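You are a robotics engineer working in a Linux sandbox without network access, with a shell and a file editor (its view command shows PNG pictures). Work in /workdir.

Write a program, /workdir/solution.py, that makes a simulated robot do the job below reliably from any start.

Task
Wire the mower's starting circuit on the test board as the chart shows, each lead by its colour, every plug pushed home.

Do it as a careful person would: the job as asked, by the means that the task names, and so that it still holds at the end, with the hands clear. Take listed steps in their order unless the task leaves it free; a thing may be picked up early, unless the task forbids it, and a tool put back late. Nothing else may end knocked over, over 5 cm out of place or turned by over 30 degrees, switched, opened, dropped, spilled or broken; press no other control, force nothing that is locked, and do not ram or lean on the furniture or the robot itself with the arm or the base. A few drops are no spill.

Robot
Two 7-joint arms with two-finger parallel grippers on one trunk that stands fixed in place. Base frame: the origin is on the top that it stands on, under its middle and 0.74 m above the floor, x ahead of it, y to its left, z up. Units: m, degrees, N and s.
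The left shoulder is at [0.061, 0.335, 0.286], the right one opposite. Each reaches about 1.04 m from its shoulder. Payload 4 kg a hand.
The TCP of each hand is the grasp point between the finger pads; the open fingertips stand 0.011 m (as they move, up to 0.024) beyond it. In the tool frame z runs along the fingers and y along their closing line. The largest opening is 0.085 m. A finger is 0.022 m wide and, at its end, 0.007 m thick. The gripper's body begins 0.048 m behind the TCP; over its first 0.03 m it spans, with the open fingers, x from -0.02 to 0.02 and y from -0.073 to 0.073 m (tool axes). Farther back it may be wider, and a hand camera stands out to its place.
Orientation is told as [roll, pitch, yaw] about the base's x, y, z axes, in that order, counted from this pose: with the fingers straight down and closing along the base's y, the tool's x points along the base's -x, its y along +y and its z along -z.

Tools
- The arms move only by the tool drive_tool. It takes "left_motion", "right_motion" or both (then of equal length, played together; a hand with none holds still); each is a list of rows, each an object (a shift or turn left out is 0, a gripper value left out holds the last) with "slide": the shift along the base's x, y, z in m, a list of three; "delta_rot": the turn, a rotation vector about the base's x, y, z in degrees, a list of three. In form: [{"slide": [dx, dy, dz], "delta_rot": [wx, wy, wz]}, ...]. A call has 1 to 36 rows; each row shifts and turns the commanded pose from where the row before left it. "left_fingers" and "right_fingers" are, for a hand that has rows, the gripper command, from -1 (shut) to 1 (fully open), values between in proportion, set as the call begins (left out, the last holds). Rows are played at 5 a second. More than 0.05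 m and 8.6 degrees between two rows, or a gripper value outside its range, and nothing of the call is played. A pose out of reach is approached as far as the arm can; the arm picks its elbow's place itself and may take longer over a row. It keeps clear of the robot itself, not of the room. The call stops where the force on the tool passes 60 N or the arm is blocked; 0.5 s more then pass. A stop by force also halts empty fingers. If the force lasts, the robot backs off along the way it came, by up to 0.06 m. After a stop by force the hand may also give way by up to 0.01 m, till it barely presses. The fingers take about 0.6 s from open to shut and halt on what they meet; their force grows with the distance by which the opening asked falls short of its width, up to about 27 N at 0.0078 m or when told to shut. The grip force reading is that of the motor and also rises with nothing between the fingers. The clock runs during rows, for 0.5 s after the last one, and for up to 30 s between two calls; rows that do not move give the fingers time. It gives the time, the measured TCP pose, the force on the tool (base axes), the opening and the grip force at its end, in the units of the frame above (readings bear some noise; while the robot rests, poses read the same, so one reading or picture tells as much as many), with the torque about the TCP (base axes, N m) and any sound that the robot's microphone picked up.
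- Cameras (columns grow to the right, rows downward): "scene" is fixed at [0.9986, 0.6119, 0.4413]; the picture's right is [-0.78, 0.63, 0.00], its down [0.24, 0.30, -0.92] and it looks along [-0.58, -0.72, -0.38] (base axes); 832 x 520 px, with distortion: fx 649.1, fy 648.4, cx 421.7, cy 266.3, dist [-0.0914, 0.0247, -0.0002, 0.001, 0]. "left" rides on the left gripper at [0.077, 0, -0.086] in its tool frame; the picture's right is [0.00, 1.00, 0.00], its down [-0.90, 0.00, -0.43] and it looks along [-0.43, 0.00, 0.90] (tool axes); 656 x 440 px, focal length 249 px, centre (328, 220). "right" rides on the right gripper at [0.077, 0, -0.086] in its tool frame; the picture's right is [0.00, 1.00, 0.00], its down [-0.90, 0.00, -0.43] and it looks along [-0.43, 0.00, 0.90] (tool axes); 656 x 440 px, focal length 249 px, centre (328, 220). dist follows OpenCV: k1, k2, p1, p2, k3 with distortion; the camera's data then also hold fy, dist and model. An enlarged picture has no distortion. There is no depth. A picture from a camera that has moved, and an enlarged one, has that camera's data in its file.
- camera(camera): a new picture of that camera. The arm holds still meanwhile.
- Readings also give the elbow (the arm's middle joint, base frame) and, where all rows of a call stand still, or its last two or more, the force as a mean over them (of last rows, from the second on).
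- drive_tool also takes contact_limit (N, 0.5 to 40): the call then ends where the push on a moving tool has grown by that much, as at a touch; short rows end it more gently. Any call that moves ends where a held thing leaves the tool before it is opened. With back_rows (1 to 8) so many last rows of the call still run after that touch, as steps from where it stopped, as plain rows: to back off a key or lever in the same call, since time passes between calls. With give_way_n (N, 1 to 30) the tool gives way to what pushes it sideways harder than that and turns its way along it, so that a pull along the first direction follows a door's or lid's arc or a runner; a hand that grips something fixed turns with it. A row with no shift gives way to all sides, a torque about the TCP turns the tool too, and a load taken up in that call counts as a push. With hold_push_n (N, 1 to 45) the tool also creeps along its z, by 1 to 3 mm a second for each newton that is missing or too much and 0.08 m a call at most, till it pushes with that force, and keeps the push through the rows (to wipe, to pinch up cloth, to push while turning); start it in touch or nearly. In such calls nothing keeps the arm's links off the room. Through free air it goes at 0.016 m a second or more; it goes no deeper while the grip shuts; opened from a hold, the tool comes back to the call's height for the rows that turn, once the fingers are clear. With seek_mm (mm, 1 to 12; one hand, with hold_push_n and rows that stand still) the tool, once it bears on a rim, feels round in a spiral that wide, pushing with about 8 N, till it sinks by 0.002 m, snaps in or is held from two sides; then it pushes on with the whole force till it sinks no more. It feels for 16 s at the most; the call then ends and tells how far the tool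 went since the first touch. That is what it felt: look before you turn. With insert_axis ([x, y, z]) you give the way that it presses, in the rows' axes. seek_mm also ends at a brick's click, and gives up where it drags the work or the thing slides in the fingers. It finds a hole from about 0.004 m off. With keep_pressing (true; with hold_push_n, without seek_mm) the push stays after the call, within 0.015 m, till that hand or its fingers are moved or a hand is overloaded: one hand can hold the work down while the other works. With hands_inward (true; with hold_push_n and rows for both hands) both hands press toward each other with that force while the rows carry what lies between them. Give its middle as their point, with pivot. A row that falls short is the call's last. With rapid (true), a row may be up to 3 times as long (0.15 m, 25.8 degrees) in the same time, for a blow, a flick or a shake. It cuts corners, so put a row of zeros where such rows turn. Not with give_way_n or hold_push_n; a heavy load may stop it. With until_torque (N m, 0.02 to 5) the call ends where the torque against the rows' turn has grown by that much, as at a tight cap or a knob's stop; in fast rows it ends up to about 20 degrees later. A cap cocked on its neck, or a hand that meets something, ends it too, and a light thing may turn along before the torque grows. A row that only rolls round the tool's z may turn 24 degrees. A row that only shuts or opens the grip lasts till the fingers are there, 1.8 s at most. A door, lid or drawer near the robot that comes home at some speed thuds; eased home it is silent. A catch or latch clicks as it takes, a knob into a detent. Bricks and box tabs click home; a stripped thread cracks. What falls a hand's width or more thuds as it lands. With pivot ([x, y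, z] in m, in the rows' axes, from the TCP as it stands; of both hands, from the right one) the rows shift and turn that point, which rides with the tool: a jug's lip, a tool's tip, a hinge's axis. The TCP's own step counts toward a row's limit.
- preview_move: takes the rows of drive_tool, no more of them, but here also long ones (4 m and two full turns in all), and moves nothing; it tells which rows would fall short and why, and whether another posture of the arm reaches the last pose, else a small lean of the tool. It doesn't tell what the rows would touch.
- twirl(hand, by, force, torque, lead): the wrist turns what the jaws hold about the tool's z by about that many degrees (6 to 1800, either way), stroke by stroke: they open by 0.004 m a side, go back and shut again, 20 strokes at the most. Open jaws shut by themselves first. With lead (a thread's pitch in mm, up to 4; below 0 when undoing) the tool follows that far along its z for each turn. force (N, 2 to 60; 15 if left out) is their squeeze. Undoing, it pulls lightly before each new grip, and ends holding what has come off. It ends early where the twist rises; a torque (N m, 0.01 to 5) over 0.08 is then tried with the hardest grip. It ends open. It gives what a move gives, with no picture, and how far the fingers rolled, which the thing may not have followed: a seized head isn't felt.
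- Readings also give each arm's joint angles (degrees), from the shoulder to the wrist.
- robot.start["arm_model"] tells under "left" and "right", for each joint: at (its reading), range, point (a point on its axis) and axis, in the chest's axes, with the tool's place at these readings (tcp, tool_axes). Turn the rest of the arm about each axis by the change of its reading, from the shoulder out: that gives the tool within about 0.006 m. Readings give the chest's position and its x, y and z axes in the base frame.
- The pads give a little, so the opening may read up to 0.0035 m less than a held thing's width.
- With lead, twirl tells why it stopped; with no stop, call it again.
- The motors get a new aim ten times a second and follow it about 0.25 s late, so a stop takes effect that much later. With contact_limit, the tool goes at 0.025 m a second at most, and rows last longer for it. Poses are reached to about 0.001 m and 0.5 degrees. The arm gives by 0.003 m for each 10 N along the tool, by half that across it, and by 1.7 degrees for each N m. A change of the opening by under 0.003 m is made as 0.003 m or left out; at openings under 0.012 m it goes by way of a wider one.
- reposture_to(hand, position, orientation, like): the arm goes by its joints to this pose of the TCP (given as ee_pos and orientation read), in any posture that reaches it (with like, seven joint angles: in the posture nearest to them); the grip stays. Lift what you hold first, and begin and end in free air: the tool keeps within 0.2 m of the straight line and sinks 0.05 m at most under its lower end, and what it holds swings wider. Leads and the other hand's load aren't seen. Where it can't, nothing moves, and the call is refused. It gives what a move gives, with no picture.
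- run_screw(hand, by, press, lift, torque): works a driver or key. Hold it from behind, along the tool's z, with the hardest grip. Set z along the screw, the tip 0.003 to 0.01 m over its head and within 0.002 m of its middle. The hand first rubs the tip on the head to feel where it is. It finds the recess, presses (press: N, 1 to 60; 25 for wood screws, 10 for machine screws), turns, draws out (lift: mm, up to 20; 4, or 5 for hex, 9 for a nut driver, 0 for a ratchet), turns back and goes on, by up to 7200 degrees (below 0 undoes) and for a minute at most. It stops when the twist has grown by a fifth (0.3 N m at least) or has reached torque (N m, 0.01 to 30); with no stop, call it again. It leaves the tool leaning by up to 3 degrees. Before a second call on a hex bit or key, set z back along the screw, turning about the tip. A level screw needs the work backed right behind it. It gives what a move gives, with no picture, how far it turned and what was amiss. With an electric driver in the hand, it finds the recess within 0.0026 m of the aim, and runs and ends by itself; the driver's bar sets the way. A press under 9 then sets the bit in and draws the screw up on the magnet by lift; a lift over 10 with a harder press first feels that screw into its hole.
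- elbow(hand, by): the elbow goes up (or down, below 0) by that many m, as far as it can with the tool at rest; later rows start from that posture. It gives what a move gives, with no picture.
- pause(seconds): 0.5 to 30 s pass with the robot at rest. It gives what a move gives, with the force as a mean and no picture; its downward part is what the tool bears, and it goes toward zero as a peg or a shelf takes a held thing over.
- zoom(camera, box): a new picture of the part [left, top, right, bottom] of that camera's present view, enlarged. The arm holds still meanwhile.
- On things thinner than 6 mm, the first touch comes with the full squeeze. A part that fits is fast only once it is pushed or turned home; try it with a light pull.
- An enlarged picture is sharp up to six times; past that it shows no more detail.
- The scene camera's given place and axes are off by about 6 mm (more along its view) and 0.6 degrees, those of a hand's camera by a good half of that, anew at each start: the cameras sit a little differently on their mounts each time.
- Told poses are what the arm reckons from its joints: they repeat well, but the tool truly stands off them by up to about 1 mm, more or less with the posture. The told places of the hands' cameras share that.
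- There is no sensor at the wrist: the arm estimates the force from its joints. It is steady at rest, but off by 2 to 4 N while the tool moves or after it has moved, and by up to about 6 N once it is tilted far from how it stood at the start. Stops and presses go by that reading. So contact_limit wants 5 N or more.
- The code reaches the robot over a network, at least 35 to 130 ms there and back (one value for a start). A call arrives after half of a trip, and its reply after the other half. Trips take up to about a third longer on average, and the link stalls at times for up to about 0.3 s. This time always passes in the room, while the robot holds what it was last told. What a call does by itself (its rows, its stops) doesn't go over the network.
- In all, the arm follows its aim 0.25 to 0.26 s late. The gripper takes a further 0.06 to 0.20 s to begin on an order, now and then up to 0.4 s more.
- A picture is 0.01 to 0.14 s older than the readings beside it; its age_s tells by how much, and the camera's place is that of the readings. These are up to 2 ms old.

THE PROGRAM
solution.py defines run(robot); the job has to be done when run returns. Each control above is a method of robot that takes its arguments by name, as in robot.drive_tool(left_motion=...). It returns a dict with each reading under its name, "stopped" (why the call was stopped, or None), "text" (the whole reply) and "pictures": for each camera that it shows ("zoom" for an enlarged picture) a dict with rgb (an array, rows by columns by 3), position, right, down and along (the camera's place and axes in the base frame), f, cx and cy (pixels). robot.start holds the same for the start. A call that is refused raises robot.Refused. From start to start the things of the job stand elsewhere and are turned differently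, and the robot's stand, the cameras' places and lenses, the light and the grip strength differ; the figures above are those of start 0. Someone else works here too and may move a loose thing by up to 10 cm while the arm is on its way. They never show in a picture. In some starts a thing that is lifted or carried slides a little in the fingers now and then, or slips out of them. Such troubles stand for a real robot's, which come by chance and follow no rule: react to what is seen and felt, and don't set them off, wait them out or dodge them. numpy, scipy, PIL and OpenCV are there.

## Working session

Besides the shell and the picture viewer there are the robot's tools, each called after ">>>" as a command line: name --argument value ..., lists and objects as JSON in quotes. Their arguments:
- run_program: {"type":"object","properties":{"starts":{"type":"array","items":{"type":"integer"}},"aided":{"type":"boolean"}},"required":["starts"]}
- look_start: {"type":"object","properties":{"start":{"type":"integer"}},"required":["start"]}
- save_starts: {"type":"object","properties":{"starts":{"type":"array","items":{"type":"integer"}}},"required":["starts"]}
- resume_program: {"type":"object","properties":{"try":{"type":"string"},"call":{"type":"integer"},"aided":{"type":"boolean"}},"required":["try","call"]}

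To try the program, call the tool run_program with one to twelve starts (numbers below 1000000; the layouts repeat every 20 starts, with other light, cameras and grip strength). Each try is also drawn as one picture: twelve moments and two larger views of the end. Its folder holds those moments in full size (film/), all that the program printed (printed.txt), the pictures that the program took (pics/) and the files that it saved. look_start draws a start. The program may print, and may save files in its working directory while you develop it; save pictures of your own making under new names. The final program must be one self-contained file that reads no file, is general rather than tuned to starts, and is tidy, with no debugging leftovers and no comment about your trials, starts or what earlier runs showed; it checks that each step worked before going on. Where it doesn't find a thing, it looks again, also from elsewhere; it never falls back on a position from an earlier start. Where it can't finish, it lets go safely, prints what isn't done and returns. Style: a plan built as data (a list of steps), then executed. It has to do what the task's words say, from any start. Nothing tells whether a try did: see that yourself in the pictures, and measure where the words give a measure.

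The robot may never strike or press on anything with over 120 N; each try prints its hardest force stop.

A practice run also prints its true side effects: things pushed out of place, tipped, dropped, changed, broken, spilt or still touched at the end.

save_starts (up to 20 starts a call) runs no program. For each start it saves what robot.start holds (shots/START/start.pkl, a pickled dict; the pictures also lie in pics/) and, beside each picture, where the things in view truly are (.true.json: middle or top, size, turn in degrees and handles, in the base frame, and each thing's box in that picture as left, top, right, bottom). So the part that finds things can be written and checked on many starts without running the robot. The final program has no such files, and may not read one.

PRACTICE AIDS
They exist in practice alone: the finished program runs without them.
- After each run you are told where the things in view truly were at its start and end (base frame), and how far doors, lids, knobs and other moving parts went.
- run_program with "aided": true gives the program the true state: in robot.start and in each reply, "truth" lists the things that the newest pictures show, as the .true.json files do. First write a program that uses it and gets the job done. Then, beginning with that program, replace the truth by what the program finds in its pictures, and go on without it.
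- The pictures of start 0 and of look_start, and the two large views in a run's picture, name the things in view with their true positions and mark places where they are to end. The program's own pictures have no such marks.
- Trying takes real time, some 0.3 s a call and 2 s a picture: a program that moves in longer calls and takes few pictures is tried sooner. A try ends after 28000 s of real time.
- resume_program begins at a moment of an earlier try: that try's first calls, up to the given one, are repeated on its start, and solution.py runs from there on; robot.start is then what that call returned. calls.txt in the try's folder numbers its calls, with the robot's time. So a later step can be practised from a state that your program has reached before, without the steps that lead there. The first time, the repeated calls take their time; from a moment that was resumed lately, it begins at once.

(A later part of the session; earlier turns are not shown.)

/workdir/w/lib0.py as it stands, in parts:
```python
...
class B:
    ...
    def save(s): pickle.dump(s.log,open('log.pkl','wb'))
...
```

```bash
cd /workdir; cat src/e_touch.py; cat src/g_run.py
```

```text
# ---------------------------------------------------------------------------------------------
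# Handling a plug
# ---------------------------------------------------------------------------------------------

# Where the pin is tried, from where the hole is thought to be: away from the hand, and aside.
PECKS = 0.001 * np.array([(0, 0), (0, 0), (1.6, 0), (-1.6, 0), (0, 1.5), (0, -1.5), (3.2, 0)])
FAIR, CLEAR = 0.9, 1.0  # the least scores of a held plug that is believed where it is expected, and however it sits
SHOULDER = PLUG_FACE + 0.013  # how high a plug's shoulder stands over its socket when it is home
NECK, BODY = 0.005, 0.0095  # the least openings of fingers that are shut on a plug's neck and on its body
GAUGE = 0.0085  # an opening that clears a plug's neck but not its body


class Grasp:
    """One hand's work on one plug, along a planned move."""

    def __init__(self, rig, move, colour, askew):
        self.rig, self.room, self.move, self.hand, self.colour = rig, rig.room, move, move.hand, colour
        self.askew = askew  # how often the plug has just turned out to lie otherwise than was thought
        self.held = None  # the plug in the tool's frame
        self.least = 0.009  # the least opening of fingers that still hold it
        self.trail = []  # the joint angles by which it has been carried
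        self.near = False  # whether the fingers may be round a plug
        self.weak = False  # whether the arm has given out in pushing

    def plug(self):
        position, rotation = self.rig.pose(self.hand)
        return Plug(self.held.score, position + rotation @ self.held.middle, rotation @ self.held.axis)

    def picture(self, plug, margin):
        return self.rig.picture(self.hand, plug_ends(plug), margin)

    def is_clear(self, pose):
        return np.isfinite(self.room.hand_cost(self.hand, *pose, hand_balls(OPEN)))

    # ---- taking it ----

    def reach(self):
        """Brings the open fingers round the plug, and gives the plug."""
        rig, states = self.rig, self.move.states
        rig.go(self.hand, self.move.joints[0])
        plug = Plug(0, states[GRIPPED, :3], plug_frames(states[GRIPPED])[:, 0])
        if stands_up(states[GRIPPED]):
            self.near = True
            rig.drive(self.hand, [tool_poses(state) for state in states[1:GRIPPED]])
            if rig.drive(self.hand, [tool_poses(states[GRIPPED])], step=0.003, contact_limit=12)["stopped"]:
                raise Trouble("something is in the way to its plug")
            return plug
        plug, self.near = self.look_closely(plug), True
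        return plug if self.descend(self.state_at(plug)) < 0.0025 else self.plough(plug)

    def look_closely(self, expected):
        """Measures the lying plug from two places close by."""
        views = [self.picture(expected, 0.025)]
        self.rig.drive(self.hand, [tool_poses(self.move.states[1])])
        views.append(self.picture(expected, 0.025))
        plug = fit_lying(views, self.colour, self.room.board, expected)
        if plug is None:
            plug = spot_near(self.picture(expected, 0.07), self.colour, self.room.board, expected.middle, 0.05, 1)[0]
            dev_compare(self, "strayed", plug)
            raise Askew(plug) if plug.score > 0.62 and self.askew < 2 else Stuck("its plug isn't where it was seen")
        dev_compare(self, "lying", plug)
        tilted = abs(state_of(plug)[4] - self.move.states[GRIPPED, 4]) > (7 + 6 * self.askew) * DEG
        if tilted or not (self.askew > 1 or self.is_clear(tool_poses(self.state_at(plug)))):
            raise Askew(plug)
        return plug

    def state_at(self, plug):
        """The planned grip, fitted to the plug as it was measured."""
        planned, state = self.move.states[GRIPPED], state_of(plug)
        yaw = state[3] + np.clip(wrap(planned[3] - state[3]), -14 * DEG, 14 * DEG)
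        pitch = planned[4] if abs(state[4] - planned[4]) < 3 * DEG else state[4]
        return np.r_[state[:2], max(state[2], PLUG_RADIUS), yaw, pitch, planned[5:]]

    def descend(self, state):
        """Lowers the hand into this state, and tells how high above it the fingers were stopped."""
        self.rig.drive(self.hand, [tool_poses(raised(state, height)) for height in (0.025, 0.016)])
        self.rig.drive(self.hand, [tool_poses(state)], step=0.0015, contact_limit=7)
        note("   gap mm", 1000 * (self.rig.pose(self.hand)[0] - tool_poses(state)[0])[2])
        return (self.rig.pose(self.hand)[0] - tool_poses(state)[0])[2]

    def plough(self, plug):
        """Where something lies close beside the plug: sets the fingers down further along and pushes it aside."""
        rig, hand, state = self.rig, self.hand, self.state_at(plug)
        for along in (0.028, 0.05, -0.04):
            landing = moved(state, along * heading(state[3]))
            if self.is_clear(tool_poses(landing)):
                rig.shift(hand, 0.015 * UP)
                if self.descend(landing) < 0.0025:
                    rig.drive(hand, [tool_poses(raised(state, 0.001))], step=0.002, contact_limit=10)
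                    plug = fit_plug([self.picture(plug, 0.015)], self.colour, plug, plug_frames(state), (0.005, 0.002, 0.001, 0.1, 0.03))
                    dev_compare(self, "ploughed", plug)
                    if plug.score < 0.3:
                        raise Stuck("its plug was pushed away")
                    rig.drive(hand, [tool_poses(self.state_at(plug))], step=0.002, contact_limit=7)
                    return plug
        rig.shift(hand, 0.015 * UP)
        if self.descend(state) > 0.005:
            raise Stuck("there is no room for the fingers beside its plug")
        return plug

    def take(self):
        """Goes to the plug, grips it and lifts it."""
        self.lift(self.reach())
        self.trail = [self.rig.joints(self.hand)]

    def take_cord(self):
        """Goes to the cord behind the plug, grips it and lifts it."""
        rig, hand, states = self.rig, self.hand, self.move.states
        rig.go(hand, self.move.joints[0])
        self.near = True
        rig.drive(hand, [tool_poses(state) for state in states[1:GRIPPED]], contact_limit=12)
        if self.descend(states[GRIPPED]) > 0.005:
            raise Stuck("there is no room for the fingers beside its cord")
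        rig.set_fingers(hand, 0.0)
        if abs(rig.opening(hand) - 0.0032) > 0.002:
            raise Stuck(f"the fingers shut to {rig.opening(hand):.4f} m, which isn't a cord alone")
        self.held, self.least = Plug(0, FINGERTIP, UP), 0.001
        rig.shift(hand, UP * 0.04, step=0.005)
        self.trail = [rig.joints(hand)]

    def lift(self, plug):
        """Shuts the fingers on this plug and raises it, out of its socket if it stands in one."""
        rig, hand, pops = self.rig, self.hand, self.rig.sounds["pop"]
        rig.set_fingers(hand, 0.0)
        if rig.opening(hand) > 0.0135:  # a cord lies alongside: grip above it
            rig.set_fingers(hand, OPEN)
            rig.shift(hand, 0.0035 * UP)
            rig.set_fingers(hand, 0.0)
        if abs(rig.opening(hand) - 0.0118) > 0.0017:
            raise Stuck(f"the fingers shut to {rig.opening(hand):.4f} m, which isn't a plug alone")
        position, rotation = rig.pose(hand)
        in_plane = np.array([1, 0, 1])
        self.held = Plug(plug.score, (plug.middle - position) @ rotation * in_plane, unit(plug.axis @ rotation * in_plane))
        rig.shift(hand, UP * 0.04, step=0.005)
        if stands_up(state_of(plug)):
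            rig.sounds["pop"] = pops
        self.measure()

    def check_hold(self):
        if self.rig.opening(self.hand) < self.least:
            self.held = None
            raise Trouble("its plug slipped out of the fingers")

    def measure(self):
        """Makes sure of the plug in the fingers and measures how it sits there. Gives the picture."""
        self.check_hold()
        (position, rotation), expected = self.rig.pose(self.hand), self.plug()
        view = self.picture(expected, 0.01)
        dev_compare(self, "prior", expected)
        plug = fit_held(view, self.colour, expected, rotation[:, 1])
        dev_compare(self, "held", plug)
        dev_average(self, view, expected, plug)
        if plug.score > (FAIR if expected.score < 0.5 or plug.axis @ expected.axis > np.cos(4 * DEG) else CLEAR):
            self.held = Plug(plug.score, (plug.middle - position) @ rotation, plug.axis @ rotation)
        return view

    # ---- carrying it ----

    def carry(self):
        """Carries the plug along the move, short of its last state."""
        for joints in self.move.joints[GRIPPED + 2:-1]:
            try:
                self.rig.hop(self.hand, joints)
            finally:
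                self.check_hold()
            self.trail.append(joints)

    def pose_for(self, middle, axis):
        """The tool's pose, turned least from its present one, that puts the held plug there."""
        rotation = self.rig.pose(self.hand)[1]
        rotation = Rotation.align_vectors(axis, rotation @ self.held.axis)[0].as_matrix() @ rotation
        return middle - rotation @ self.held.middle, rotation

    def lower(self, state):
        """Lowers the plug, from just above, into this state or till it touches."""
        position, rotation = tool_poses(state)
        self.rig.drive(self.hand, [(position + 0.015 * UP, rotation)])
        self.rig.drive(self.hand, [(position + 0.001 * UP, rotation)], step=0.0015, contact_limit=7)
        self.held = None

    def put_back(self):
        """Takes the plug back the way it came; where that fails, sets it down where it is."""
        try:
            self.rig.shift(self.hand, 0.02 * UP)
            for joints in self.trail[::-1]:
                self.rig.hop(self.hand, joints)
            self.lower(self.move.states[GRIPPED])
        except Trouble:
            self.rig.shift(self.hand, -UP * (self.plug().middle[2] - PLUG_RADIUS), step=0.005, contact_limit=7)

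    def let_go(self, upset):
        """Puts back what the hand still holds, opens the fingers and draws them back. After an upset, or if the lead
        seems to have caught on them, it shakes them free."""
        rig, hand, pops = self.rig, self.hand, self.rig.sounds["pop"]
        if self.held is not None:
            self.put_back()
        if self.near:
            self.held, self.near = None, False
            rig.set_fingers(hand, OPEN)
            position, rotation = rig.pose(hand)
            poses = [(position - back * rotation[:, 2] + 0.01 * UP, rotation) for back in (0.03, 0.05, 0.07)]
            poses = poses[:1] + [pose for pose in poses[1:] if self.is_clear(pose)]
            stopped = rig.drive(hand, poses + [(poses[-1][0] + 0.05 * UP, rotation)], step=0.005, contact_limit=7)["stopped"]
            if upset or stopped or rig.sounds["pop"] > pops:
                note("SHAKE", upset, stopped)
                rig.shake_off(hand)

    # ---- plugging it in ----

    def depth(self, hole):
        return (hole - plug_ends(self.plug())[1])[2]

    def level_axes(self):
        """The level directions away from the hand and aside."""
        rotation = self.rig.pose(self.hand)[1]
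        return np.array([unit(rotation[:, 2] * [1, 1, 0]), rotation[:, 1]])

    def sight_hole(self, socket):
        """Holds the plug upright over the socket and measures it. Gives where the camera shows the hole,
        and whether it shows another lead's cord on the socket; a yellow one wouldn't show on brass."""
        hole = self.room.socket(socket)
        self.rig.drive(self.hand, [self.pose_for(hole + UP * (PLUG_TIP + HOVER), -UP)])
        self.measure()
        view = self.rig.picture(self.hand, hole, 0.015)
        seen, score = find_socket(view, hole)
        colours = set(COLOURS) - {"black", self.colour, "yellow" if "solenoid" in socket else None}
        disc = hole + 0.002 * UP + np.linspace(0.002, 0.007, 6)[:, None, None] * heading(np.arange(24) * 15 * DEG)
        cord = max(np.percentile(cord_gauge(view, colour, hole, 0)(disc), 92) for colour in colours)
        note("socket", round(score, 2), 1000 * (seen - hole), "cord", cord)
        return seen if score > 0.3 else hole, cord > 0.25

    def sweep(self, hole):
        """Pushes a cord off the socket with the pin, which goes round it as widely as there is room."""
        rig, hand = self.rig, self.hand
        position, rotation = self.pose_for(hole + UP * (PLUG_TIP + 0.0015), -UP)
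        balls = np.r_[hand_balls(OPEN), [[*self.held.middle + PLUG_FACE * self.held.axis, 0.01]]]
        places = position + heading(np.arange(13) * 30 * DEG)[:, None] * np.linspace(0, 0.03, 6)[:, None]
        clear = np.cumprod(np.isfinite(self.room.hand_cost(hand, places, rotation, balls)), 1)
        rig.drive(hand, [(position, rotation)], step=0.002, contact_limit=6)
        rig.drive(hand, [(way[count], rotation) for way, count in zip(places, clear[:, 1:].sum(1))], step=0.005, contact_limit=8)
        note("swept", clear.sum(1))
        rig.shift(hand, HOVER * UP)

    def is_in(self, hole):
        """Whether the pin is in the hole: the arm tells so, and the plug hasn't merely given way in the fingers."""
        if self.depth(hole) < 0.0055:
            return False
        held, view, from_above = self.held, self.measure(), self.move.states[GRIPPED, 6] > 0
        bare = from_above and find_socket(view, hole)[1] > 0.66  # seen from above, a plug hides the socket it is in
        note("   in?", not bare, 1000 * self.depth(hole), np.degrees(np.arccos(-self.plug().axis[2])))
        if bare or self.depth(hole) < 0.003 or -self.plug().axis[2] < np.cos(9 * DEG):
            return False
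        self.held = held
        return True

    def press(self, force, travel):
        """Presses straight down with this force, steering against the arm's sag and side loads, till a plug snaps
        home or the hand has sunk by travel or sinks no more; then eases off. Tells whether it snapped."""
        rig, hand = self.rig, self.hand
        start, rest, snaps = rig.pose(hand)[0], rig.force(hand), rig.sounds["snap"]
        aim, sunk = start.copy(), []
        for _ in range(8):
            load, position = rig.force(hand) - rest, rig.pose(hand)[0]
            sunk.append(start[2] - position[2])
            note("      load", load, 1000 * (position - start), rig.opening(hand))
            stalled = len(sunk) > 3 and sunk[-1] - sunk[-3] < 0.0004 and load[2] > 0.8 * force
            if rig.sounds["snap"] > snaps or sunk[-1] > travel or stalled:
                break
            give = np.clip((position[2] - aim[2] + 0.003) / (max(load[2], 0) + 3), 0.0003, 0.001)
            aside = 0.00025 * np.clip(load[:2], -8, 8) + 0.8 * np.clip(start - position, -0.003, 0.003)[:2]
            step = np.r_[aside, -np.clip(give * (force - load[2]), 0, min(0.009, travel + 0.004, 0.0005 * force))]
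            aim += step
            if rig.nudge(hand, step):
                aim, self.weak = rig.pose(hand)[0], True
                break
        if rig.sounds["snap"] > snaps and (rig.force(hand) - rest)[2] < 28:  # a plug snaps just short of home
            aim = rig.pose(hand)[0] if rig.nudge(hand, -0.002 * UP) else aim - 0.002 * UP
        rig.nudge(hand, rig.pose(hand)[0] - aim)
        note("   pressed", force, "snap" if rig.sounds["snap"] > snaps else "-", rig.force(hand) - rest)
        return rig.sounds["snap"] > snaps

    def enter(self, socket, sweep):
        """Lines the plug up over the socket and feels for the hole till the pin is in. Gives where the hole is."""
        rig, hand, (hole, covered) = self.rig, self.hand, self.sight_hole(socket)
        sweep, swept, first = sweep or covered, False, self.held
        for count, offset in enumerate(PECKS @ self.level_axes()):
            if sweep:
                self.sweep(hole)
                hole, swept = self.sight_hole(socket)[0], True
            rig.settle(hand, self.pose_for(hole + offset + UP * (PLUG_TIP + 0.003), -UP))
            rig.shift(hand, -UP * 0.012, step=0.0008, contact_limit=7)
            note("peck", 1000 * offset, "depth", 1000 * self.depth(hole))
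            sweep = self.depth(hole) < -0.0025  # something lies on the socket
            if 0 < self.depth(hole) < 0.006:
                self.press(10, 0.007 - self.depth(hole))
            if self.is_in(hole):
                return np.r_[(self.plug().middle + hole)[:2] / 2, self.room.socket(socket)[2]]
            self.check_hold()
            rig.shift(hand, UP * (0.005 + max(self.depth(hole), 0)), step=0.004)
            self.measure()
            loosened = self.held.axis @ first.axis < np.cos(12 * DEG) or rig.opening(hand) < 0.0105
            if loosened or (sweep and swept) or (count >= 3 and self.held.score < CLEAR):
                break
        raise Trouble(f"the hole of {socket} wasn't found")

    def push_in(self, hole):
        """Pushes the held plug on, only gently if the hand lacks room, and leaves it to its socket. Tells whether it snapped."""
        (position, rotation), left = self.rig.pose(self.hand), PLUG_TIP - PLUG_FACE - self.depth(hole)
        self.held = None
        room = self.room.hand_cost(self.hand, position - left * UP, rotation, hand_balls(2 * PLUG_RADIUS))
        return self.press(22, left + 0.002) if np.isfinite(room) else self.press(10, 0.002)

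    def pinch(self, hole, height, opening):
        """Closes the fingers on the plug in the hole, down to this height over where its shoulder is when it is home.
        Gives the width of what they feel."""
        rig, hand, rotation = self.rig, self.hand, self.rig.pose(self.hand)[1]
        corner = FINGERTIP - [PAD_HALF * np.sign(rotation[2, 0]), 0, 0]
        place = hole + UP * (SHOULDER + height + 0.0036 * max(rotation[2, 2], -0.5))  # the pads end short of the fingertips
        rig.set_fingers(hand, OPEN)
        rig.settle(hand, (place + 0.0025 * (1 - rotation[2, 2] ** 2) * self.level_axes()[0] - rotation @ corner, rotation))
        force = rig.set_fingers(hand, opening)[f"{hand}_finger_force"]
        note("   pinch", rig.opening(hand), force)
        return rig.opening(hand) if force > 4 else 0.0

    def feels_plug(self, hole):
        return self.pinch(hole, -0.005, GAUGE) > BODY

    def gauge(self, hole):
        """Feels, just over where its shoulder should be, how the plug stands in the hole: "home" or "proud"."""
        return "proud" if self.pinch(hole, 0.002, GAUGE) > BODY else "home"

    def push_home(self, hole, snapped):
        """Pushes the plug that stands in the hole by its neck, till it has snapped and feels home.
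        Tells how it stands: "home", "proud" or "gone"."""
        for force in (32, 42):
            if self.weak:
                break
            if all(self.pinch(hole, height, 0.0) < NECK for height in (0.0075, 0.0045)):
                return self.gauge(hole) if self.feels_plug(hole) else "gone"
            if self.press(force, 0.009) or snapped:
                return self.gauge(hole)
        return "proud"

    def twist(self, strokes):
        """Turns the standing plug stroke by stroke, each as far as the move says."""
        for opening, state in strokes * [(0.0, self.move.states[-1]), (OPEN, self.move.states[GRIPPED])]:
            self.rig.set_fingers(self.hand, opening)
            self.rig.drive(self.hand, [tool_poses(state)], contact_limit=12)
            note("twist", self.rig.opening(self.hand), self.rig.force(self.hand))

    def pull_out(self, hole, pose):
        """Grips the plug in the hole again, with the tool in this pose, and lifts it out."""
        self.rig.set_fingers(self.hand, OPEN)
        self.rig.drive(self.hand, [pose], step=0.002, contact_limit=8)
        self.lift(Plug(0, hole + UP * (PLUG_FACE + 0.004), -UP))


# ---------------------------------------------------------------------------------------------
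# The plan
# ---------------------------------------------------------------------------------------------

Step = namedtuple("Step", "what action arguments vital", defaults=((), False))
PREPARATION = [
    Step("raise the hands", Job.raise_hands),
    Step("find the board", Job.find_board, vital=True),
    Step("read the chart", Job.study_chart, vital=True),
    *[Step(f"calibrate the {hand} camera", Job.calibrate_camera, (hand,), True) for hand in HANDS],
    Step("survey the table", Job.survey_table, vital=True),
]
ROUND = [  # a step that finds its work done does nothing
    *[Step(f"wire the {colour} lead", Job.wire, (colour,)) for colour in COLOURS],
    *[Step(f"keep the cords off the {hand} arm", Job.dress, (hand,)) for hand in HANDS],
    Step("inspect the plugs", Job.inspect),
    Step("park the hands", Job.park),
]
PLAN = PREPARATION + 4 * ROUND
ENDING = [Step("park the hands", Job.park, vital=True), Step("report", Job.report)]


def perform(job, step):
    """Does the step, a vital one in up to three goes. Tells whether the plan can go on."""
    for _ in range(3 if step.vital else 1):
        try:
            step.action(job, *step.arguments)
            return True
        except Exception as error:
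            print(f"Couldn't {step.what}: {error}")
    return not step.vital


def run(robot):
    job = Job(robot)
    for step in PLAN:
        if not perform(job, step):
            break
    for step in ENDING:
        perform(job, step)
```

>>> run_program --starts '[1024,1025,1026,1027,1028,1029,1030,1031]'

```text
start 1024: the program ran to its end; ended at 917 s after 519 calls; force stops 0; side effects: none; picture: runs/051_start1024/film.png
truly, at the start (base frame, m): red lead middle [0.448, -0.452, 0.003]; red plug middle [0.563, -0.502, 0.006], turned 77.0 degrees; red plug middle [0.573, -0.455, 0.006], turned 77.0 degrees; blue lead middle [0.473, 0.128, 0.003]; blue plug middle [0.57, 0.09, 0.006], turned 109.0 degrees; blue plug middle [0.554, 0.136, 0.006], turned 109.0 degrees; black lead middle [0.434, -0.38, 0.003]; black plug middle [0.553, -0.417, 0.006], turned 83.0 degrees; black plug middle [0.559, -0.37, 0.006], turned 83.0 degrees; yellow lead middle [0.379, 0.263, 0.003]; yellow plug middle [0.498, 0.248, 0.006], turned 94.0 degrees; yellow plug middle [0.495, 0.296, 0.006], turned 94.0 degrees; wiring chart middle [0.171, -0.002, 0.133], turned 89.0 degrees
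truly, at the end (base frame, m): red lead middle [0.32, -0.1, 0.165]; red plug middle [0.361, -0.201, 0.109], turned 171.0 degrees; red plug middle [0.356, 0.0, 0.083], turned -153.0 degrees; blue lead middle [0.4, -0.031, 0.123]; blue plug middle [0.356, 0.046, 0.084], turned 78.0 degrees; blue plug middle [0.466, -0.047, 0.063], turned -10.0 degrees; black lead middle [0.38, -0.154, 0.147]; black plug middle [0.466, -0.093, 0.063], turned 13.0 degrees; black plug middle [0.361, -0.269, 0.109], turned -3.0 degrees; yellow lead middle [0.438, -0.081, 0.097]; yellow plug middle [0.356, -0.046, 0.083], turned 59.0 degrees; yellow plug middle [0.466, -0.188, 0.063], turned -158.0 degrees; leaflet middle [0.093, 0.79, 0.133], turned 90.0 degrees
All four leads are wired as the chart shows.

start 1025: the program ran to its end; ended at 1027 s after 601 calls; force stops 0; side effects: none; picture: runs/051_start1025/film.png
truly, at the start (base frame, m): red lead middle [0.162, -0.916, 0.003]; red plug middle [0.287, -0.925, 0.006], turned 97.0 degrees; red plug middle [0.282, -0.878, 0.006], turned 97.0 degrees; blue lead middle [0.122, -0.231, 0.003]; blue plug middle [0.225, -0.251, 0.006], turned 92.0 degrees; blue plug middle [0.224, -0.203, 0.006], turned 92.0 degrees; black lead middle [0.252, -0.736, 0.003]; black plug middle [0.368, -0.767, 0.006], turned 77.0 degrees; black plug middle [0.379, -0.72, 0.006], turned 77.0 degrees; yellow lead middle [0.259, -0.198, 0.003]; yellow plug middle [0.37, -0.241, 0.006], turned 117.0 degrees; yellow plug middle [0.348, -0.198, 0.006], turned 117.0 degrees; rusty rewind spring middle [0.332, 0.09, 0.006], turned 90.0 degrees
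truly, at the end (base frame, m): red lead middle [0.113, -0.502, 0.13]; red plug middle [0.161, -0.601, 0.109], turned 106.0 degrees; red plug middle [0.156, -0.4, 0.083], turned 163.0 degrees; blue lead middle [0.2, -0.421, 0.15]; blue plug middle [0.156, -0.354, 0.083], turned 127.0 degrees; blue plug middle [0.266, -0.447, 0.063], turned -166.0 degrees; black lead middle [0.215, -0.62, 0.093]; black plug middle [0.266, -0.493, 0.063], turned 8.0 degrees; black plug middle [0.161, -0.669, 0.109], turned 106.0 degrees; yellow lead middle [0.215, -0.496, 0.076]; yellow plug middle [0.156, -0.446, 0.083], turned 121.0 degrees; yellow plug middle [0.266, -0.588, 0.063], turned 153.0 degrees
Couldn't read the chart: the chart couldn't be read
All four leads are wired as the chart shows.

start 1026: the program ran to its end; ended at 854 s after 512 calls; force stops 0; side effects: none; picture: runs/051_start1026/film.png
truly, at the start (base frame, m): red lead middle [0.109, -0.839, 0.003]; red plug middle [0.233, -0.838, 0.006], turned 98.0 degrees; red plug middle [0.226, -0.79, 0.006], turned 98.0 degrees; blue lead middle [0.149, -0.223, 0.003]; blue plug middle [0.253, -0.243, 0.006], turned 92.0 degrees; blue plug middle [0.251, -0.195, 0.006], turned 92.0 degrees; black lead middle [0.219, -0.775, 0.003]; black plug middle [0.341, -0.789, 0.006], turned 88.0 degrees; black plug middle [0.343, -0.742, 0.006], turned 88.0 degrees; yellow lead middle [0.252, -0.11, 0.003]; yellow plug middle [0.372, -0.112, 0.006], turned 100.0 degrees; yellow plug middle [0.364, -0.065, 0.006], turned 100.0 degrees; wiring chart middle [-0.066, -0.627, 0.133], turned 102.0 degrees; rusty rewind spring middle [0.332, 0.09, 0.006], turned 90.0 degrees
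truly, at the end (base frame, m): red lead middle [0.125, -0.497, 0.177]; red plug middle [0.156, -0.4, 0.083], turned 20.0 degrees; red plug middle [0.161, -0.601, 0.109], turned 126.0 degrees; blue lead middle [0.202, -0.417, 0.152]; blue plug middle [0.156, -0.354, 0.083], turned 115.0 degrees; blue plug middle [0.266, -0.447, 0.063], turned -162.0 degrees; black lead middle [0.22, -0.62, 0.112]; black plug middle [0.266, -0.493, 0.063], turned 14.0 degrees; black plug middle [0.161, -0.669, 0.109], turned 107.0 degrees; yellow lead middle [0.19, -0.53, 0.15]; yellow plug middle [0.266, -0.588, 0.063], turned 44.0 degrees; yellow plug middle [0.156, -0.446, 0.083], turned 58.0 degrees; wiring chart middle [-0.066, -0.627, 0.133], turned 102.0 degrees
All four leads are wired as the chart shows.

start 1027: the program ran to its end; ended at 1080 s after 638 calls; force stops 0; side effects: none; picture: runs/051_start1027/film.png
truly, at the start (base frame, m): red lead middle [0.161, -0.848, 0.003]; red plug middle [0.276, -0.897, 0.006], turned 78.0 degrees; red plug middle [0.286, -0.85, 0.006], turned 78.0 degrees; blue lead middle [0.119, -0.246, 0.003]; black lead middle [0.261, -0.818, 0.003]; black plug middle [0.386, -0.837, 0.006], turned 121.0 degrees; black plug middle [0.362, -0.796, 0.006], turned 121.0 degrees; yellow lead middle [0.137, -0.052, 0.003]; yellow plug middle [0.239, -0.112, 0.006], turned 68.0 degrees; yellow plug middle [0.257, -0.068, 0.006], turned 68.0 degrees; rusty rewind spring middle [0.332, 0.09, 0.006], turned 90.0 degrees
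truly, at the end (base frame, m): red lead middle [0.19, -0.513, 0.102]; red plug middle [0.156, -0.4, 0.083], turned 26.0 degrees; red plug middle [0.161, -0.601, 0.109], turned -178.0 degrees; blue lead middle [0.2, -0.419, 0.151]; blue plug middle [0.156, -0.354, 0.083], turned 117.0 degrees; blue plug middle [0.266, -0.447, 0.063], turned -166.0 degrees; black lead middle [0.162, -0.558, 0.128]; black plug middle [0.266, -0.493, 0.063], turned 63.0 degrees; black plug middle [0.161, -0.669, 0.109], turned 122.0 degrees; yellow lead middle [0.175, -0.542, 0.122]; yellow plug middle [0.266, -0.588, 0.063], turned 18.0 degrees; yellow plug middle [0.156, -0.446, 0.083], turned 76.0 degrees
All four leads are wired as the chart shows.

start 1028: the program ran to its end; ended at 913 s after 541 calls; force stops 0; side effects: none; picture: runs/051_start1028/film.png
truly, at the start (base frame, m): red lead middle [0.128, -0.926, 0.003]; red plug middle [0.253, -0.92, 0.006], turned 104.0 degrees; red plug middle [0.242, -0.873, 0.006], turned 104.0 degrees; blue lead middle [0.207, -0.189, 0.003]; blue plug middle [0.303, -0.235, 0.006], turned 78.0 degrees; blue plug middle [0.313, -0.188, 0.006], turned 78.0 degrees; black lead middle [0.266, -0.749, 0.003]; black plug middle [0.38, -0.733, 0.006], turned 95.0 degrees; black plug middle [0.376, -0.685, 0.006], turned 95.0 degrees; yellow lead middle [0.113, -0.09, 0.003]; yellow plug middle [0.232, -0.106, 0.006], turned 94.0 degrees; yellow plug middle [0.229, -0.058, 0.006], turned 94.0 degrees; rusty rewind spring middle [0.332, 0.09, 0.006], turned 90.0 degrees; yellow scrap tray middle [0.142, 0.06, 0.014], turned 90.0 degrees; rope reel middle [0.212, 0.21, 0.014], turned 90.0 degrees
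truly, at the end (base frame, m): red lead middle [0.115, -0.502, 0.137]; red plug middle [0.161, -0.601, 0.109], turned 106.0 degrees; red plug middle [0.156, -0.4, 0.083], turned -168.0 degrees; blue lead middle [0.203, -0.417, 0.152]; blue plug middle [0.156, -0.354, 0.083], turned 112.0 degrees; blue plug middle [0.266, -0.447, 0.063], turned -164.0 degrees; black lead middle [0.233, -0.614, 0.106]; black plug middle [0.266, -0.493, 0.063], turned 14.0 degrees; black plug middle [0.161, -0.669, 0.109], turned 114.0 degrees; yellow lead middle [0.181, -0.543, 0.121]; yellow plug middle [0.266, -0.588, 0.063], turned -65.0 degrees; yellow plug middle [0.156, -0.446, 0.083], turned 75.0 degrees; wiring chart middle [-0.055, -0.612, 0.133], turned 97.0 degrees
All four leads are wired as the chart shows.

start 1029: the program ran to its end; ended at 4839 s after 2802 calls; force stops 0; side effects: tb blue lead a on the floor; tb blue lead b on the floor; picture: runs/051_start1029/film.png
truly, at the start (base frame, m): red lead middle [0.233, -0.842, 0.003]; red plug middle [0.335, -0.898, 0.006], turned 57.0 degrees; red plug middle [0.36, -0.858, 0.006], turned 57.0 degrees; blue lead middle [0.3, -0.262, 0.003]; blue plug middle [0.363, -0.343, 0.006], turned 94.0 degrees; blue plug middle [0.36, -0.295, 0.006], turned 94.0 degrees; black lead middle [0.12, -0.775, 0.003]; black plug middle [0.239, -0.814, 0.006], turned 83.0 degrees; black plug middle [0.245, -0.766, 0.006], turned 83.0 degrees; yellow lead middle [0.185, -0.141, 0.003]; yellow plug middle [0.305, -0.132, 0.006], turned 106.0 degrees; yellow plug middle [0.292, -0.085, 0.006], turned 106.0 degrees; rusty rewind spring middle [0.332, 0.09, 0.006], turned 90.0 degrees; yellow scrap tray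 middle [0.142, 0.06, 0.014], turned 90.0 degrees; rope reel middle [0.212, 0.21, 0.014], turned 90.0 degrees
truly, at the end (base frame, m): red lead middle [0.119, -0.506, 0.139]; red plug middle [0.161, -0.601, 0.109], turned 113.0 degrees; red plug middle [0.156, -0.4, 0.083], turned -90.0 degrees; blue lead middle [0.343, 0.864, -0.736]; black lead middle [0.209, -0.575, 0.169]; black plug middle [0.266, -0.493, 0.063], turned 12.0 degrees; black plug middle [0.161, -0.669, 0.109], turned 111.0 degrees; yellow lead middle [0.204, -0.484, 0.085]; yellow plug middle [0.266, -0.588, 0.063], turned -6.0 degrees; yellow plug middle [0.156, -0.446, 0.083], turned 128.0 degrees; wiring chart middle [-0.086, -0.612, 0.133], turned 89.0 degrees
Couldn't wire the blue lead: it took too many attempts
Couldn't wire the blue lead: it took too many attempts
Couldn't wire the blue lead: it took too many attempts
Couldn't wire the blue lead: it took too many attempts
Not done: the blue lead isn't known to be home in both its sockets.

start 1030: the program ran to its end; ended at 1715 s after 964 calls; force stops 0; side effects: none; picture: runs/051_start1030/film.png
truly, at the start (base frame, m): red lead middle [0.184, -0.836, 0.003]; red plug middle [0.281, -0.915, 0.006], turned 62.0 degrees; red plug middle [0.303, -0.872, 0.006], turned 62.0 degrees; blue lead middle [0.182, -0.238, 0.003]; blue plug middle [0.285, -0.264, 0.006], turned 89.0 degrees; blue plug middle [0.286, -0.216, 0.006], turned 89.0 degrees; black lead middle [0.117, -0.731, 0.008]; black plug middle [0.217, -0.796, 0.006], turned 67.0 degrees; black plug middle [0.236, -0.752, 0.006], turned 67.0 degrees; yellow lead middle [0.143, -0.042, 0.003]; yellow plug middle [0.25, -0.088, 0.006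], turned 71.0 degrees; yellow plug middle [0.265, -0.043, 0.006], turned 71.0 degrees; rusty rewind spring middle [0.332, 0.09, 0.006], turned 90.0 degrees; yellow scrap tray middle [0.142, 0.06, 0.014], turned 90.0 degrees; rope reel middle [0.212, 0.21, 0.014], turned 90.0 degrees
truly, at the end (base frame, m): red lead middle [0.114, -0.502, 0.138]; red plug middle [0.161, -0.601, 0.109], turned 102.0 degrees; red plug middle [0.156, -0.4, 0.083], turned -142.0 degrees; blue lead middle [0.205, -0.414, 0.153]; blue plug middle [0.156, -0.354, 0.083], turned 107.0 degrees; blue plug middle [0.266, -0.447, 0.063], turned -161.0 degrees; black lead middle [0.21, -0.608, 0.146]; black plug middle [0.161, -0.669, 0.109], turned 118.0 degrees; black plug middle [0.266, -0.493, 0.063], turned 165.0 degrees; yellow lead middle [0.211, -0.533, 0.079]; yellow plug middle [0.266, -0.588, 0.063], turned 152.0 degrees; yellow plug middle [0.156, -0.446, 0.083], turned -64.0 degrees; wiring chart middle [-0.069, -0.632, 0.133], turned 102.0 degrees
All four leads are wired as the chart shows.

start 1031: the program ran to its end; ended at 872 s after 492 calls; force stops 0; side effects: none; picture: runs/051_start1031/film.png
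truly, at the start (base frame, m): red lead middle [0.441, -0.526, 0.003]; red plug middle [0.566, -0.519, 0.006], turned 104.0 degrees; red plug middle [0.554, -0.472, 0.006], turned 104.0 degrees; blue lead middle [0.479, 0.2, 0.003]; blue plug middle [0.576, 0.162, 0.006], turned 78.0 degrees; blue plug middle [0.586, 0.209, 0.006], turned 78.0 degrees; black lead middle [0.37, -0.416, 0.003]; black plug middle [0.494, -0.401, 0.006], turned 107.0 degrees; black plug middle [0.48, -0.355, 0.006], turned 107.0 degrees; yellow lead middle [0.33, 0.326, 0.003]; yellow plug middle [0.413, 0.239, 0.006], turned 55.0 degrees; yellow plug middle [0.44, 0.279, 0.006], turned 55.0 degrees; wiring chart middle [0.168, 0.005, 0.133], turned 87.0 degrees
truly, at the end (base frame, m): red lead middle [0.32, -0.099, 0.164]; red plug middle [0.361, -0.201, 0.109], turned 164.0 degrees; red plug middle [0.356, 0.0, 0.083], turned -148.0 degrees; blue lead middle [0.42, 0.019, 0.16]; blue plug middle [0.356, 0.046, 0.083], turned 71.0 degrees; blue plug middle [0.466, -0.047, 0.063], turned 100.0 degrees; black lead middle [0.433, -0.216, 0.124]; black plug middle [0.466, -0.093, 0.063], turned -14.0 degrees; black plug middle [0.361, -0.269, 0.109], turned 114.0 degrees; yellow lead middle [0.42, -0.098, 0.098]; yellow plug middle [0.356, -0.046, 0.083], turned 61.0 degrees; yellow plug middle [0.466, -0.188, 0.063], turned -154.0 degrees; leaflet middle [0.093, 0.79, 0.133], turned 90.0 degrees
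All four leads are wired as the chart shows.
```

```bash
cd /workdir; ls runs/051_start1029/film; ls runs/051_start1029/pics | grep -c png; sed -n 235,335p src/f_job.py
```

```text
00_0s.png
01_89s.png
02_240s.png
03_461s.png
04_790s.png
05_1199s.png
06_1638s.png
07_2486s.png
08_2902s.png
09_3387s.png
10_4166s.png
11_4839s.png
1391
    def wire(self, colour):
        """Puts both plugs of this lead home in their sockets. Where a plug stays out of reach, it lays the lead out anew."""
        stuck, measured = 0, []
        for _ in range(14):
            dev_checkpoint(self)
            try:
                if self.rig.sounds["pop"]:
                    self.inspect()
                if self.is_done(colour):
                    return
                known, measured = measured, []
                doubted = [name for name in self.wiring[colour] if self.outcomes[name] in ("proud", "unsure")]
                if doubted:
                    self.mend(colour, doubted[0])
                elif stuck >= 3:
                    self.lay_out(colour, known)
                    stuck = 0
                else:
                    stuck = 0 if self.advance(colour, known or self.locate(colour)) else stuck + 1
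            except Askew as trouble:
                note("TROUBLE", trouble)
                self.askew += 1
                plugs = sorted(self.sightings[colour], key=lambda plug: np.linalg.norm(plug.middle - trouble.plug.middle))
                measured = self.sightings[colour] = ([trouble.plug] + plugs[1:])[:2 - len(self.seated(colour))]
            except Trouble as trouble:
                note("TROUBLE", trouble)
                self.failures[colour] += 1
                stuck = stuck + 1.5 * isinstance(trouble, Stuck) if stuck < 3 else 1.5
                dev_failure(self)
        if not self.is_done(colour):
            raise Trouble("it took too many attempts")

    def free_sockets(self, colour):
        return [name for name in self.wiring[colour] if name not in self.room.plugged]

    def planner_for(self, colour, plugs, plug):
        """The planner for one of the lead's loose plugs."""
        mate = plugs[-1] if plug is plugs[0] else plugs[0]
        return self.planner(colour, self.partner_of(colour, None) if self.seated(colour) else state_of(mate))

    def options(self, colour, plugs):
        """What could be done next with the lead's loose plugs: the cost beside the move's own, the socket,
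        or None where the plug is only laid in a better place, and how to plan the move."""
        free, options = self.free_sockets(colour), []
        for plug in plugs:
            planner, state = self.planner_for(colour, plugs, plug), state_of(plug)
            for socket in free:
                toll = 0.0 if planner.anchored else planner.aftermath(state, planner.partner, socket) + planner.chance(1)[0]
                options.append((toll, socket, partial(planner.to_socket, state, socket)))
            toll = 5 + 2 * self.shifts[colour] if planner.anchored else 3.5 + self.shifts[colour]
            options.append((toll, None, partial(planner.to_spot, state, free)))
        return sorted(options, key=lambda option: option[0])

    def advance(self, colour, plugs):
        """Puts one more plug of the lead into its socket, or lays it where that can be done better. Tells which."""
        least, move, socket = np.inf, NO_MOVE, None
        for toll, name, plan in self.options(colour, plugs):
            if toll + 1 < least:  # hardly a move costs less
                option = plan()
                note("   option", name, round(toll, 1), round(option.cost, 1), option.hand)
                if toll + option.cost < least:
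                    least, move, socket = toll + option.cost, option, name
        if move.hand is None:
            self.tow(colour, plugs)
            return False
        with self.grasp(move, colour) as grasp:
            grasp.take()
            grasp.carry()
            if socket is None:
                self.lay_down(grasp)
            else:
                self.seat(grasp, socket)
        dev_seated(self, grasp, socket)
        return socket is not None

    def lay_down(self, grasp):
        end = grasp.move.states[-1]
        grasp.lower(end)
        self.shifts[grasp.colour] += 1
        self.sightings[grasp.colour] = [Plug(1, end[:3] - back * heading(end[3]), heading(end[3])) for back in (0, 0.1)]

    def tow(self, colour, plugs):
        """Where none of these plugs can be gripped: takes one by the cord behind it, and lays it where it can."""
        rig, room, plug, views = self.rig, self.room, plugs[self.failures[colour] % len(plugs)], []
        outward = bearing(plug.middle - placed(room.board, np.clip(relative(room.board, plug.middle), -0.08, 0.08)))
        stretch = plug.middle - 0.05 * plug.axis + grid([-0.04, 0.04], [-0.04, 0.04], [0.07])
        for side, slant in np.radians([(0, 10), (60, 45), (-60, 45)]):
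            hand = rig.look_at(np.r_[stretch, plug_ends(plug)], 0.25, toward=spin(2, outward + side) @ spin(1, slant) @ UP)
            views.append(rig.picture(hand, np.r_[stretch, plug_ends(plug)], 0.04))
        pieces = [piece for piece in trace_cord(views, colour, plug, room.board) if piece.middle[2] > 0.01]
        handles = [raised(state_of(piece), -0.004) for piece in pieces if not stands_up(state_of(piece))]
        note("handles", [dev_state(handle) for handle in handles])
        if not handles:
            raise Stuck("neither its plug nor its cord can be gripped")
        move = self.planner_for(colour, plugs, plug).to_spot(state_of(plug), self.free_sockets(colour), handles)
        with self.grasp(move, colour) as grasp:
            grasp.take_cord()
            grasp.carry()
            self.lay_down(grasp)

    def seat(self, grasp, socket):
```

View /workdir/runs/051_start1029/film.png

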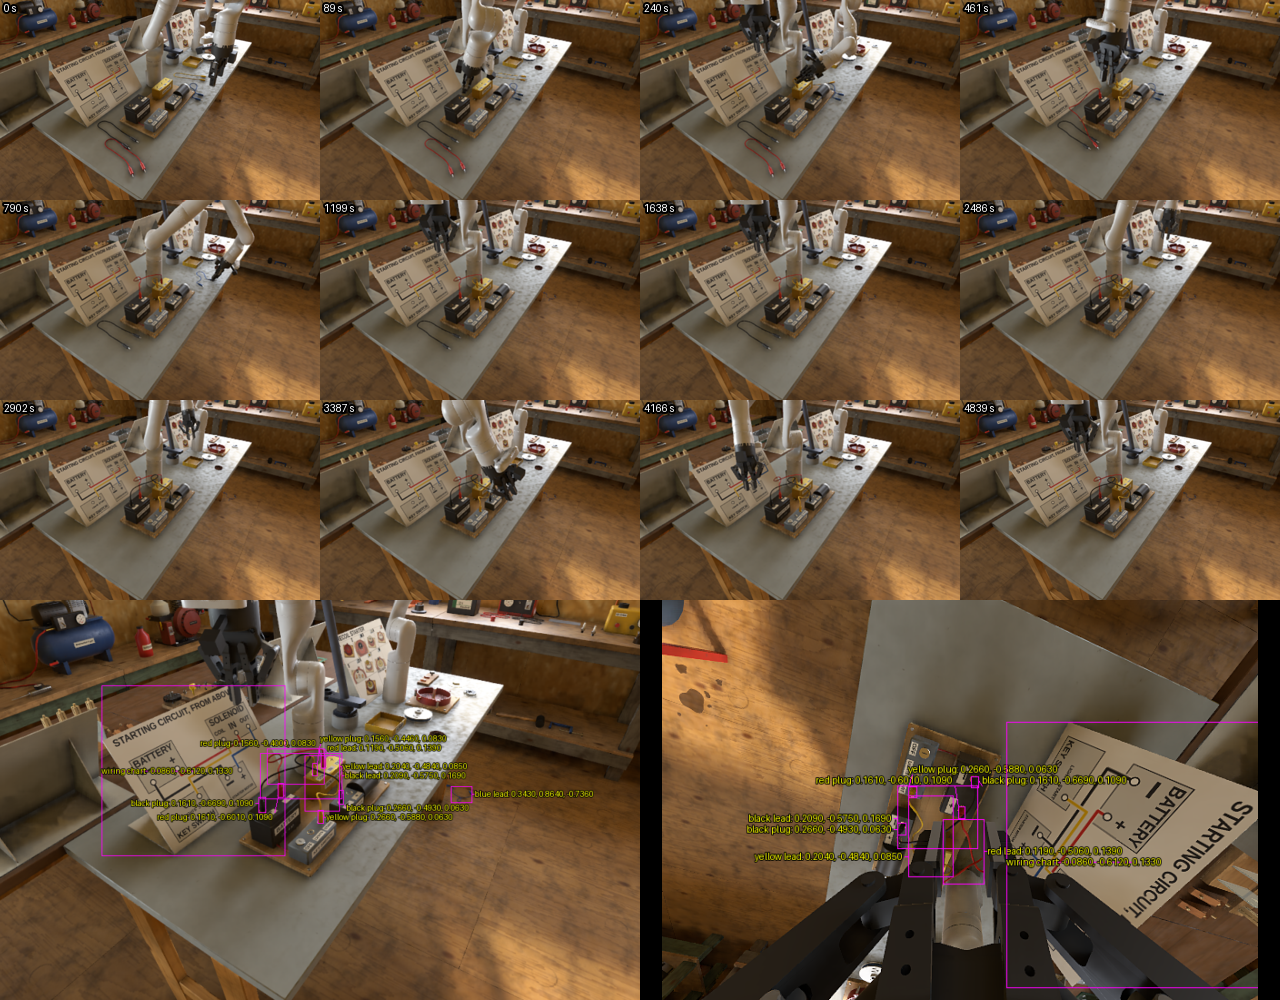

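```bash
cd /workdir/runs/051_start1029; awk '$2>760 && $2<960' calls.txt | awk '{printf "%s:%s:%s ", $1,$2,$4}' | fold -w 200; echo; ls pics | grep png | awk -F_ '$1>=190 && $1<=290' | tr '\n' ' '; cat pics/$(ls pics | grep json | sed -n 230p) | head -c 600
```

```text
435:765.0:reposture_to 436:767.1:reposture_to 437:767.2:zoom 438:768.2:drive_tool 439:768.3:zoom 440:771.1:drive_tool 441:773.9:drive_tool 442:775.4:drive_tool 443:777.8:drive_tool 444:777.9:zoom 445:
779.3:reposture_to 446:780.3:reposture_to 447:781.3:reposture_to 448:782.2:reposture_to 449:783.2:reposture_to 450:784.2:reposture_to 451:785.1:reposture_to 452:786.1:drive_tool 453:788.7:drive_tool 4
54:790.3:drive_tool 455:796.5:drive_tool 456:798.4:reposture_to 457:804.2:reposture_to 458:805.8:reposture_to 459:805.9:camera 460:806.2:zoom 461:807.3:zoom 462:807.6:zoom 463:811.1:reposture_to 464:8
13.8:reposture_to 465:816.4:reposture_to 466:819.1:reposture_to 467:820.7:reposture_to 468:823.2:reposture_to 469:825.6:reposture_to 470:828.2:reposture_to 471:830.0:reposture_to 472:830.1:zoom 473:83
1.1:drive_tool 474:831.2:zoom 475:833.8:drive_tool 476:836.6:drive_tool 477:838.1:drive_tool 478:840.5:drive_tool 479:840.6:zoom 480:843.2:reposture_to 481:844.8:reposture_to 482:846.2:reposture_to 48
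3:847.6:reposture_to 484:849.0:reposture_to 485:850.5:reposture_to 486:851.8:reposture_to 487:852.6:drive_tool 488:852.8:zoom 489:853.3:zoom 490:854.9:drive_tool 491:855.7:drive_tool 492:856.5:drive_t
ool 493:857.4:drive_tool 494:858.4:drive_tool 495:858.5:zoom 496:860.4:drive_tool 497:862.1:drive_tool 498:863.1:drive_tool 499:863.9:drive_tool 500:864.9:drive_tool 501:865.0:zoom 502:865.6:zoom 503:
866.9:drive_tool 504:867.7:drive_tool 505:868.5:drive_tool 506:871.4:drive_tool 507:872.4:drive_tool 508:872.5:zoom 509:873.9:drive_tool 510:874.9:reposture_to 511:876.1:reposture_to 512:877.7:repostu
re_to 513:879.0:reposture_to 514:880.5:reposture_to 515:882.0:reposture_to 516:883.8:reposture_to 517:886.0:reposture_to 518:887.0:drive_tool 519:889.6:drive_tool 520:891.9:drive_tool 521:898.1:drive_
tool 522:898.9:drive_tool 523:900.7:drive_tool 524:902.3:drive_tool 525:905.3:drive_tool 526:906.9:drive_tool 527:908.5:reposture_to 528:911.6:reposture_to 529:912.8:reposture_to 530:912.9:camera 531:
913.3:zoom 532:914.4:zoom 533:914.7:zoom 534:915.1:zoom 535:918.6:reposture_to 536:921.2:reposture_to 537:923.9:reposture_to 538:925.5:reposture_to 539:925.6:zoom 540:926.7:drive_tool 541:926.8:zoom 5
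42:929.4:drive_tool 543:932.2:drive_tool 544:933.1:drive_tool 545:934.3:drive_tool 546:937.1:drive_tool 547:940.7:drive_tool 548:940.8:zoom 549:942.5:drive_tool 550:944.1:drive_tool 551:946.0:drive_to
ol 552:952.0:drive_tool 553:952.8:drive_tool 554:954.3:drive_tool 555:956.1:drive_tool 556:959.1:drive_tool 
191_zoom.png 229_right.png 230_zoom.png 231_zoom.png 232_zoom.png 237_zoom.png 239_zoom.png 244_zoom.png 254_zoom.png 255_zoom.png 265_zoom.png 271_zoom.png 277_zoom.png 280_zoom.png {"position": [0.0394, -0.9923, 0.2804], "right": [-0.8196, 0.4671, -0.3317], "down": [0.0666, 0.6527, 0.7546], "along": [0.569, 0.5965, -0.5661], "f": 341.0, "cx": 206.4, "cy": 301.5, "age_s": 0.081}
```

View /workdir/runs/051_start1029/film/04_790s.png

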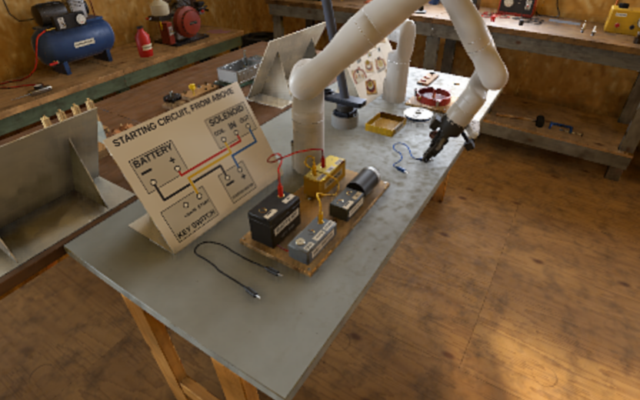

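```bash
cd /workdir/runs/051_start1029; cat > /tmp/sheet.py <<'E'
import os,sys
from PIL import Image, ImageDraw
lo,hi=int(sys.argv[1]),int(sys.argv[2])
T={int(l.split()[0]):l.split()[1] for l in open('calls.txt')}
fs=sorted([f for f in os.listdir('pics') if f.endswith('png') and lo<=int(f.split('_')[0])<=hi],key=lambda f:int(f.split('_')[0]))
print(len(fs))
fs=fs[:48]
W,H=220,165
S=Image.new('RGB',(W*8,H*((len(fs)+7)//8)))
for i,f in enumerate(fs):
    im=Image.open('pics/'+f).convert('RGB'); im.thumbnail((W,H))
    ImageDraw.Draw(im).text((2,2),f[:-4]+' '+T.get(int(f.split('_')[0]),''),fill='yellow')
    S.paste(im,(W*(i%8),H*(i//8)))
S.save(sys.argv[3])
E
python3 /tmp/sheet.py 470 680 /tmp/s1.png; awk '$2>950 && $2<1250' calls.txt | awk '{printf "%s:%s:%s ", $1,$2,substr($4,1,3)}' | fold -w 200
```

```text
71
552:952.0:dri 553:952.8:dri 554:954.3:dri 555:956.1:dri 556:959.1:dri 557:961.3:dri 558:963.3:rep 559:963.4:cam 560:963.8:zoo 561:966.8:rep 562:966.9:cam 563:967.3:zoo 564:968.0:zoo 565:968.7:zoo 566:
969.5:zoo 567:973.0:rep 568:973.1:cam 569:973.6:zoo 570:974.6:zoo 571:975.6:zoo 572:976.6:zoo 573:977.6:zoo 574:977.9:zoo 575:983.7:rep 576:989.1:rep 577:994.4:rep 578:994.5:cam 579:995.0:zoo 580:996.
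1:zoo 581:1000.3:rep 582:1003.2:rep 583:1006.0:rep 584:1008.3:rep 585:1010.3:rep 586:1010.6:cam 587:1011.0:zoo 588:1012.0:zoo 589:1012.9:zoo 590:1013.9:zoo 591:1020.3:rep 592:1025.6:rep 593:1025.7:cam
 594:1026.0:zoo 595:1027.2:zoo 596:1031.1:rep 597:1033.1:rep 598:1035.1:rep 599:1035.2:cam 600:1035.6:zoo 601:1042.0:rep 602:1042.1:cam 603:1042.4:zoo 604:1043.5:zoo 605:1044.4:zoo 606:1045.4:zoo 607:
1051.1:rep 608:1055.4:rep 609:1059.8:rep 610:1059.9:cam 611:1060.3:zoo 612:1061.3:zoo 613:1062.3:zoo 614:1063.4:zoo 615:1068.8:rep 616:1073.1:rep 617:1076.2:rep 618:1079.1:rep 619:1079.2:cam 620:1079.
5:zoo 621:1080.8:zoo 622:1084.8:rep 623:1087.6:rep 624:1090.4:rep 625:1090.5:cam 626:1090.9:zoo 627:1091.7:zoo 628:1092.7:zoo 629:1093.6:zoo 630:1097.9:rep 631:1098.0:cam 632:1098.3:zoo 633:1099.5:zoo
 634:1102.9:rep 635:1105.0:rep 636:1107.2:rep 637:1107.3:cam 638:1107.7:zoo 639:1110.3:rep 640:1112.7:rep 641:1113.8:rep 642:1113.9:cam 643:1114.2:zoo 644:1115.2:zoo 645:1116.2:zoo 646:1117.1:zoo 647:
1119.5:rep 648:1123.0:rep 649:1124.3:rep 650:1124.4:cam 651:1124.9:zoo 652:1125.9:zoo 653:1127.0:zoo 654:1127.9:zoo 655:1131.5:rep 656:1133.2:rep 657:1133.3:cam 658:1133.7:zoo 659:1134.8:zoo 660:1138.
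2:rep 661:1140.5:rep 662:1142.8:rep 663:1144.8:rep 664:1144.9:cam 665:1145.3:zoo 666:1146.2:zoo 667:1147.1:zoo 668:1148.1:zoo 669:1150.4:rep 670:1151.9:rep 671:1153.7:rep 672:1153.9:cam 673:1154.2:zoo
 674:1155.4:zoo 675:1159.1:rep 676:1163.4:rep 677:1166.9:rep 678:1168.6:rep 679:1168.7:cam 680:1169.2:zoo 681:1174.5:rep 682:1174.6:cam 683:1175.0:zoo 684:1176.0:zoo 685:1176.8:zoo 686:1177.8:zoo 687:
1181.7:rep 688:1184.7:rep 689:1187.7:rep 690:1187.8:cam 691:1188.2:zoo 692:1189.2:zoo 693:1190.1:zoo 694:1191.1:zoo 695:1195.7:rep 696:1199.2:rep 697:1202.7:rep 698:1206.0:rep 699:1206.1:cam 700:1206.
5:zoo 701:1207.6:zoo 702:1212.2:rep 703:1215.6:rep 704:1219.1:rep 705:1222.6:rep 706:1222.7:cam 707:1223.1:zoo 708:1224.0:zoo 709:1225.0:zoo 710:1226.0:zoo 711:1228.5:rep 712:1234.2:rep 713:1235.8:rep
 714:1235.9:cam 715:1236.2:zoo 716:1237.4:zoo 717:1240.3:rep 718:1245.8:rep 719:1247.3:rep 720:1247.5:cam 721:1247.8:zoo 
```

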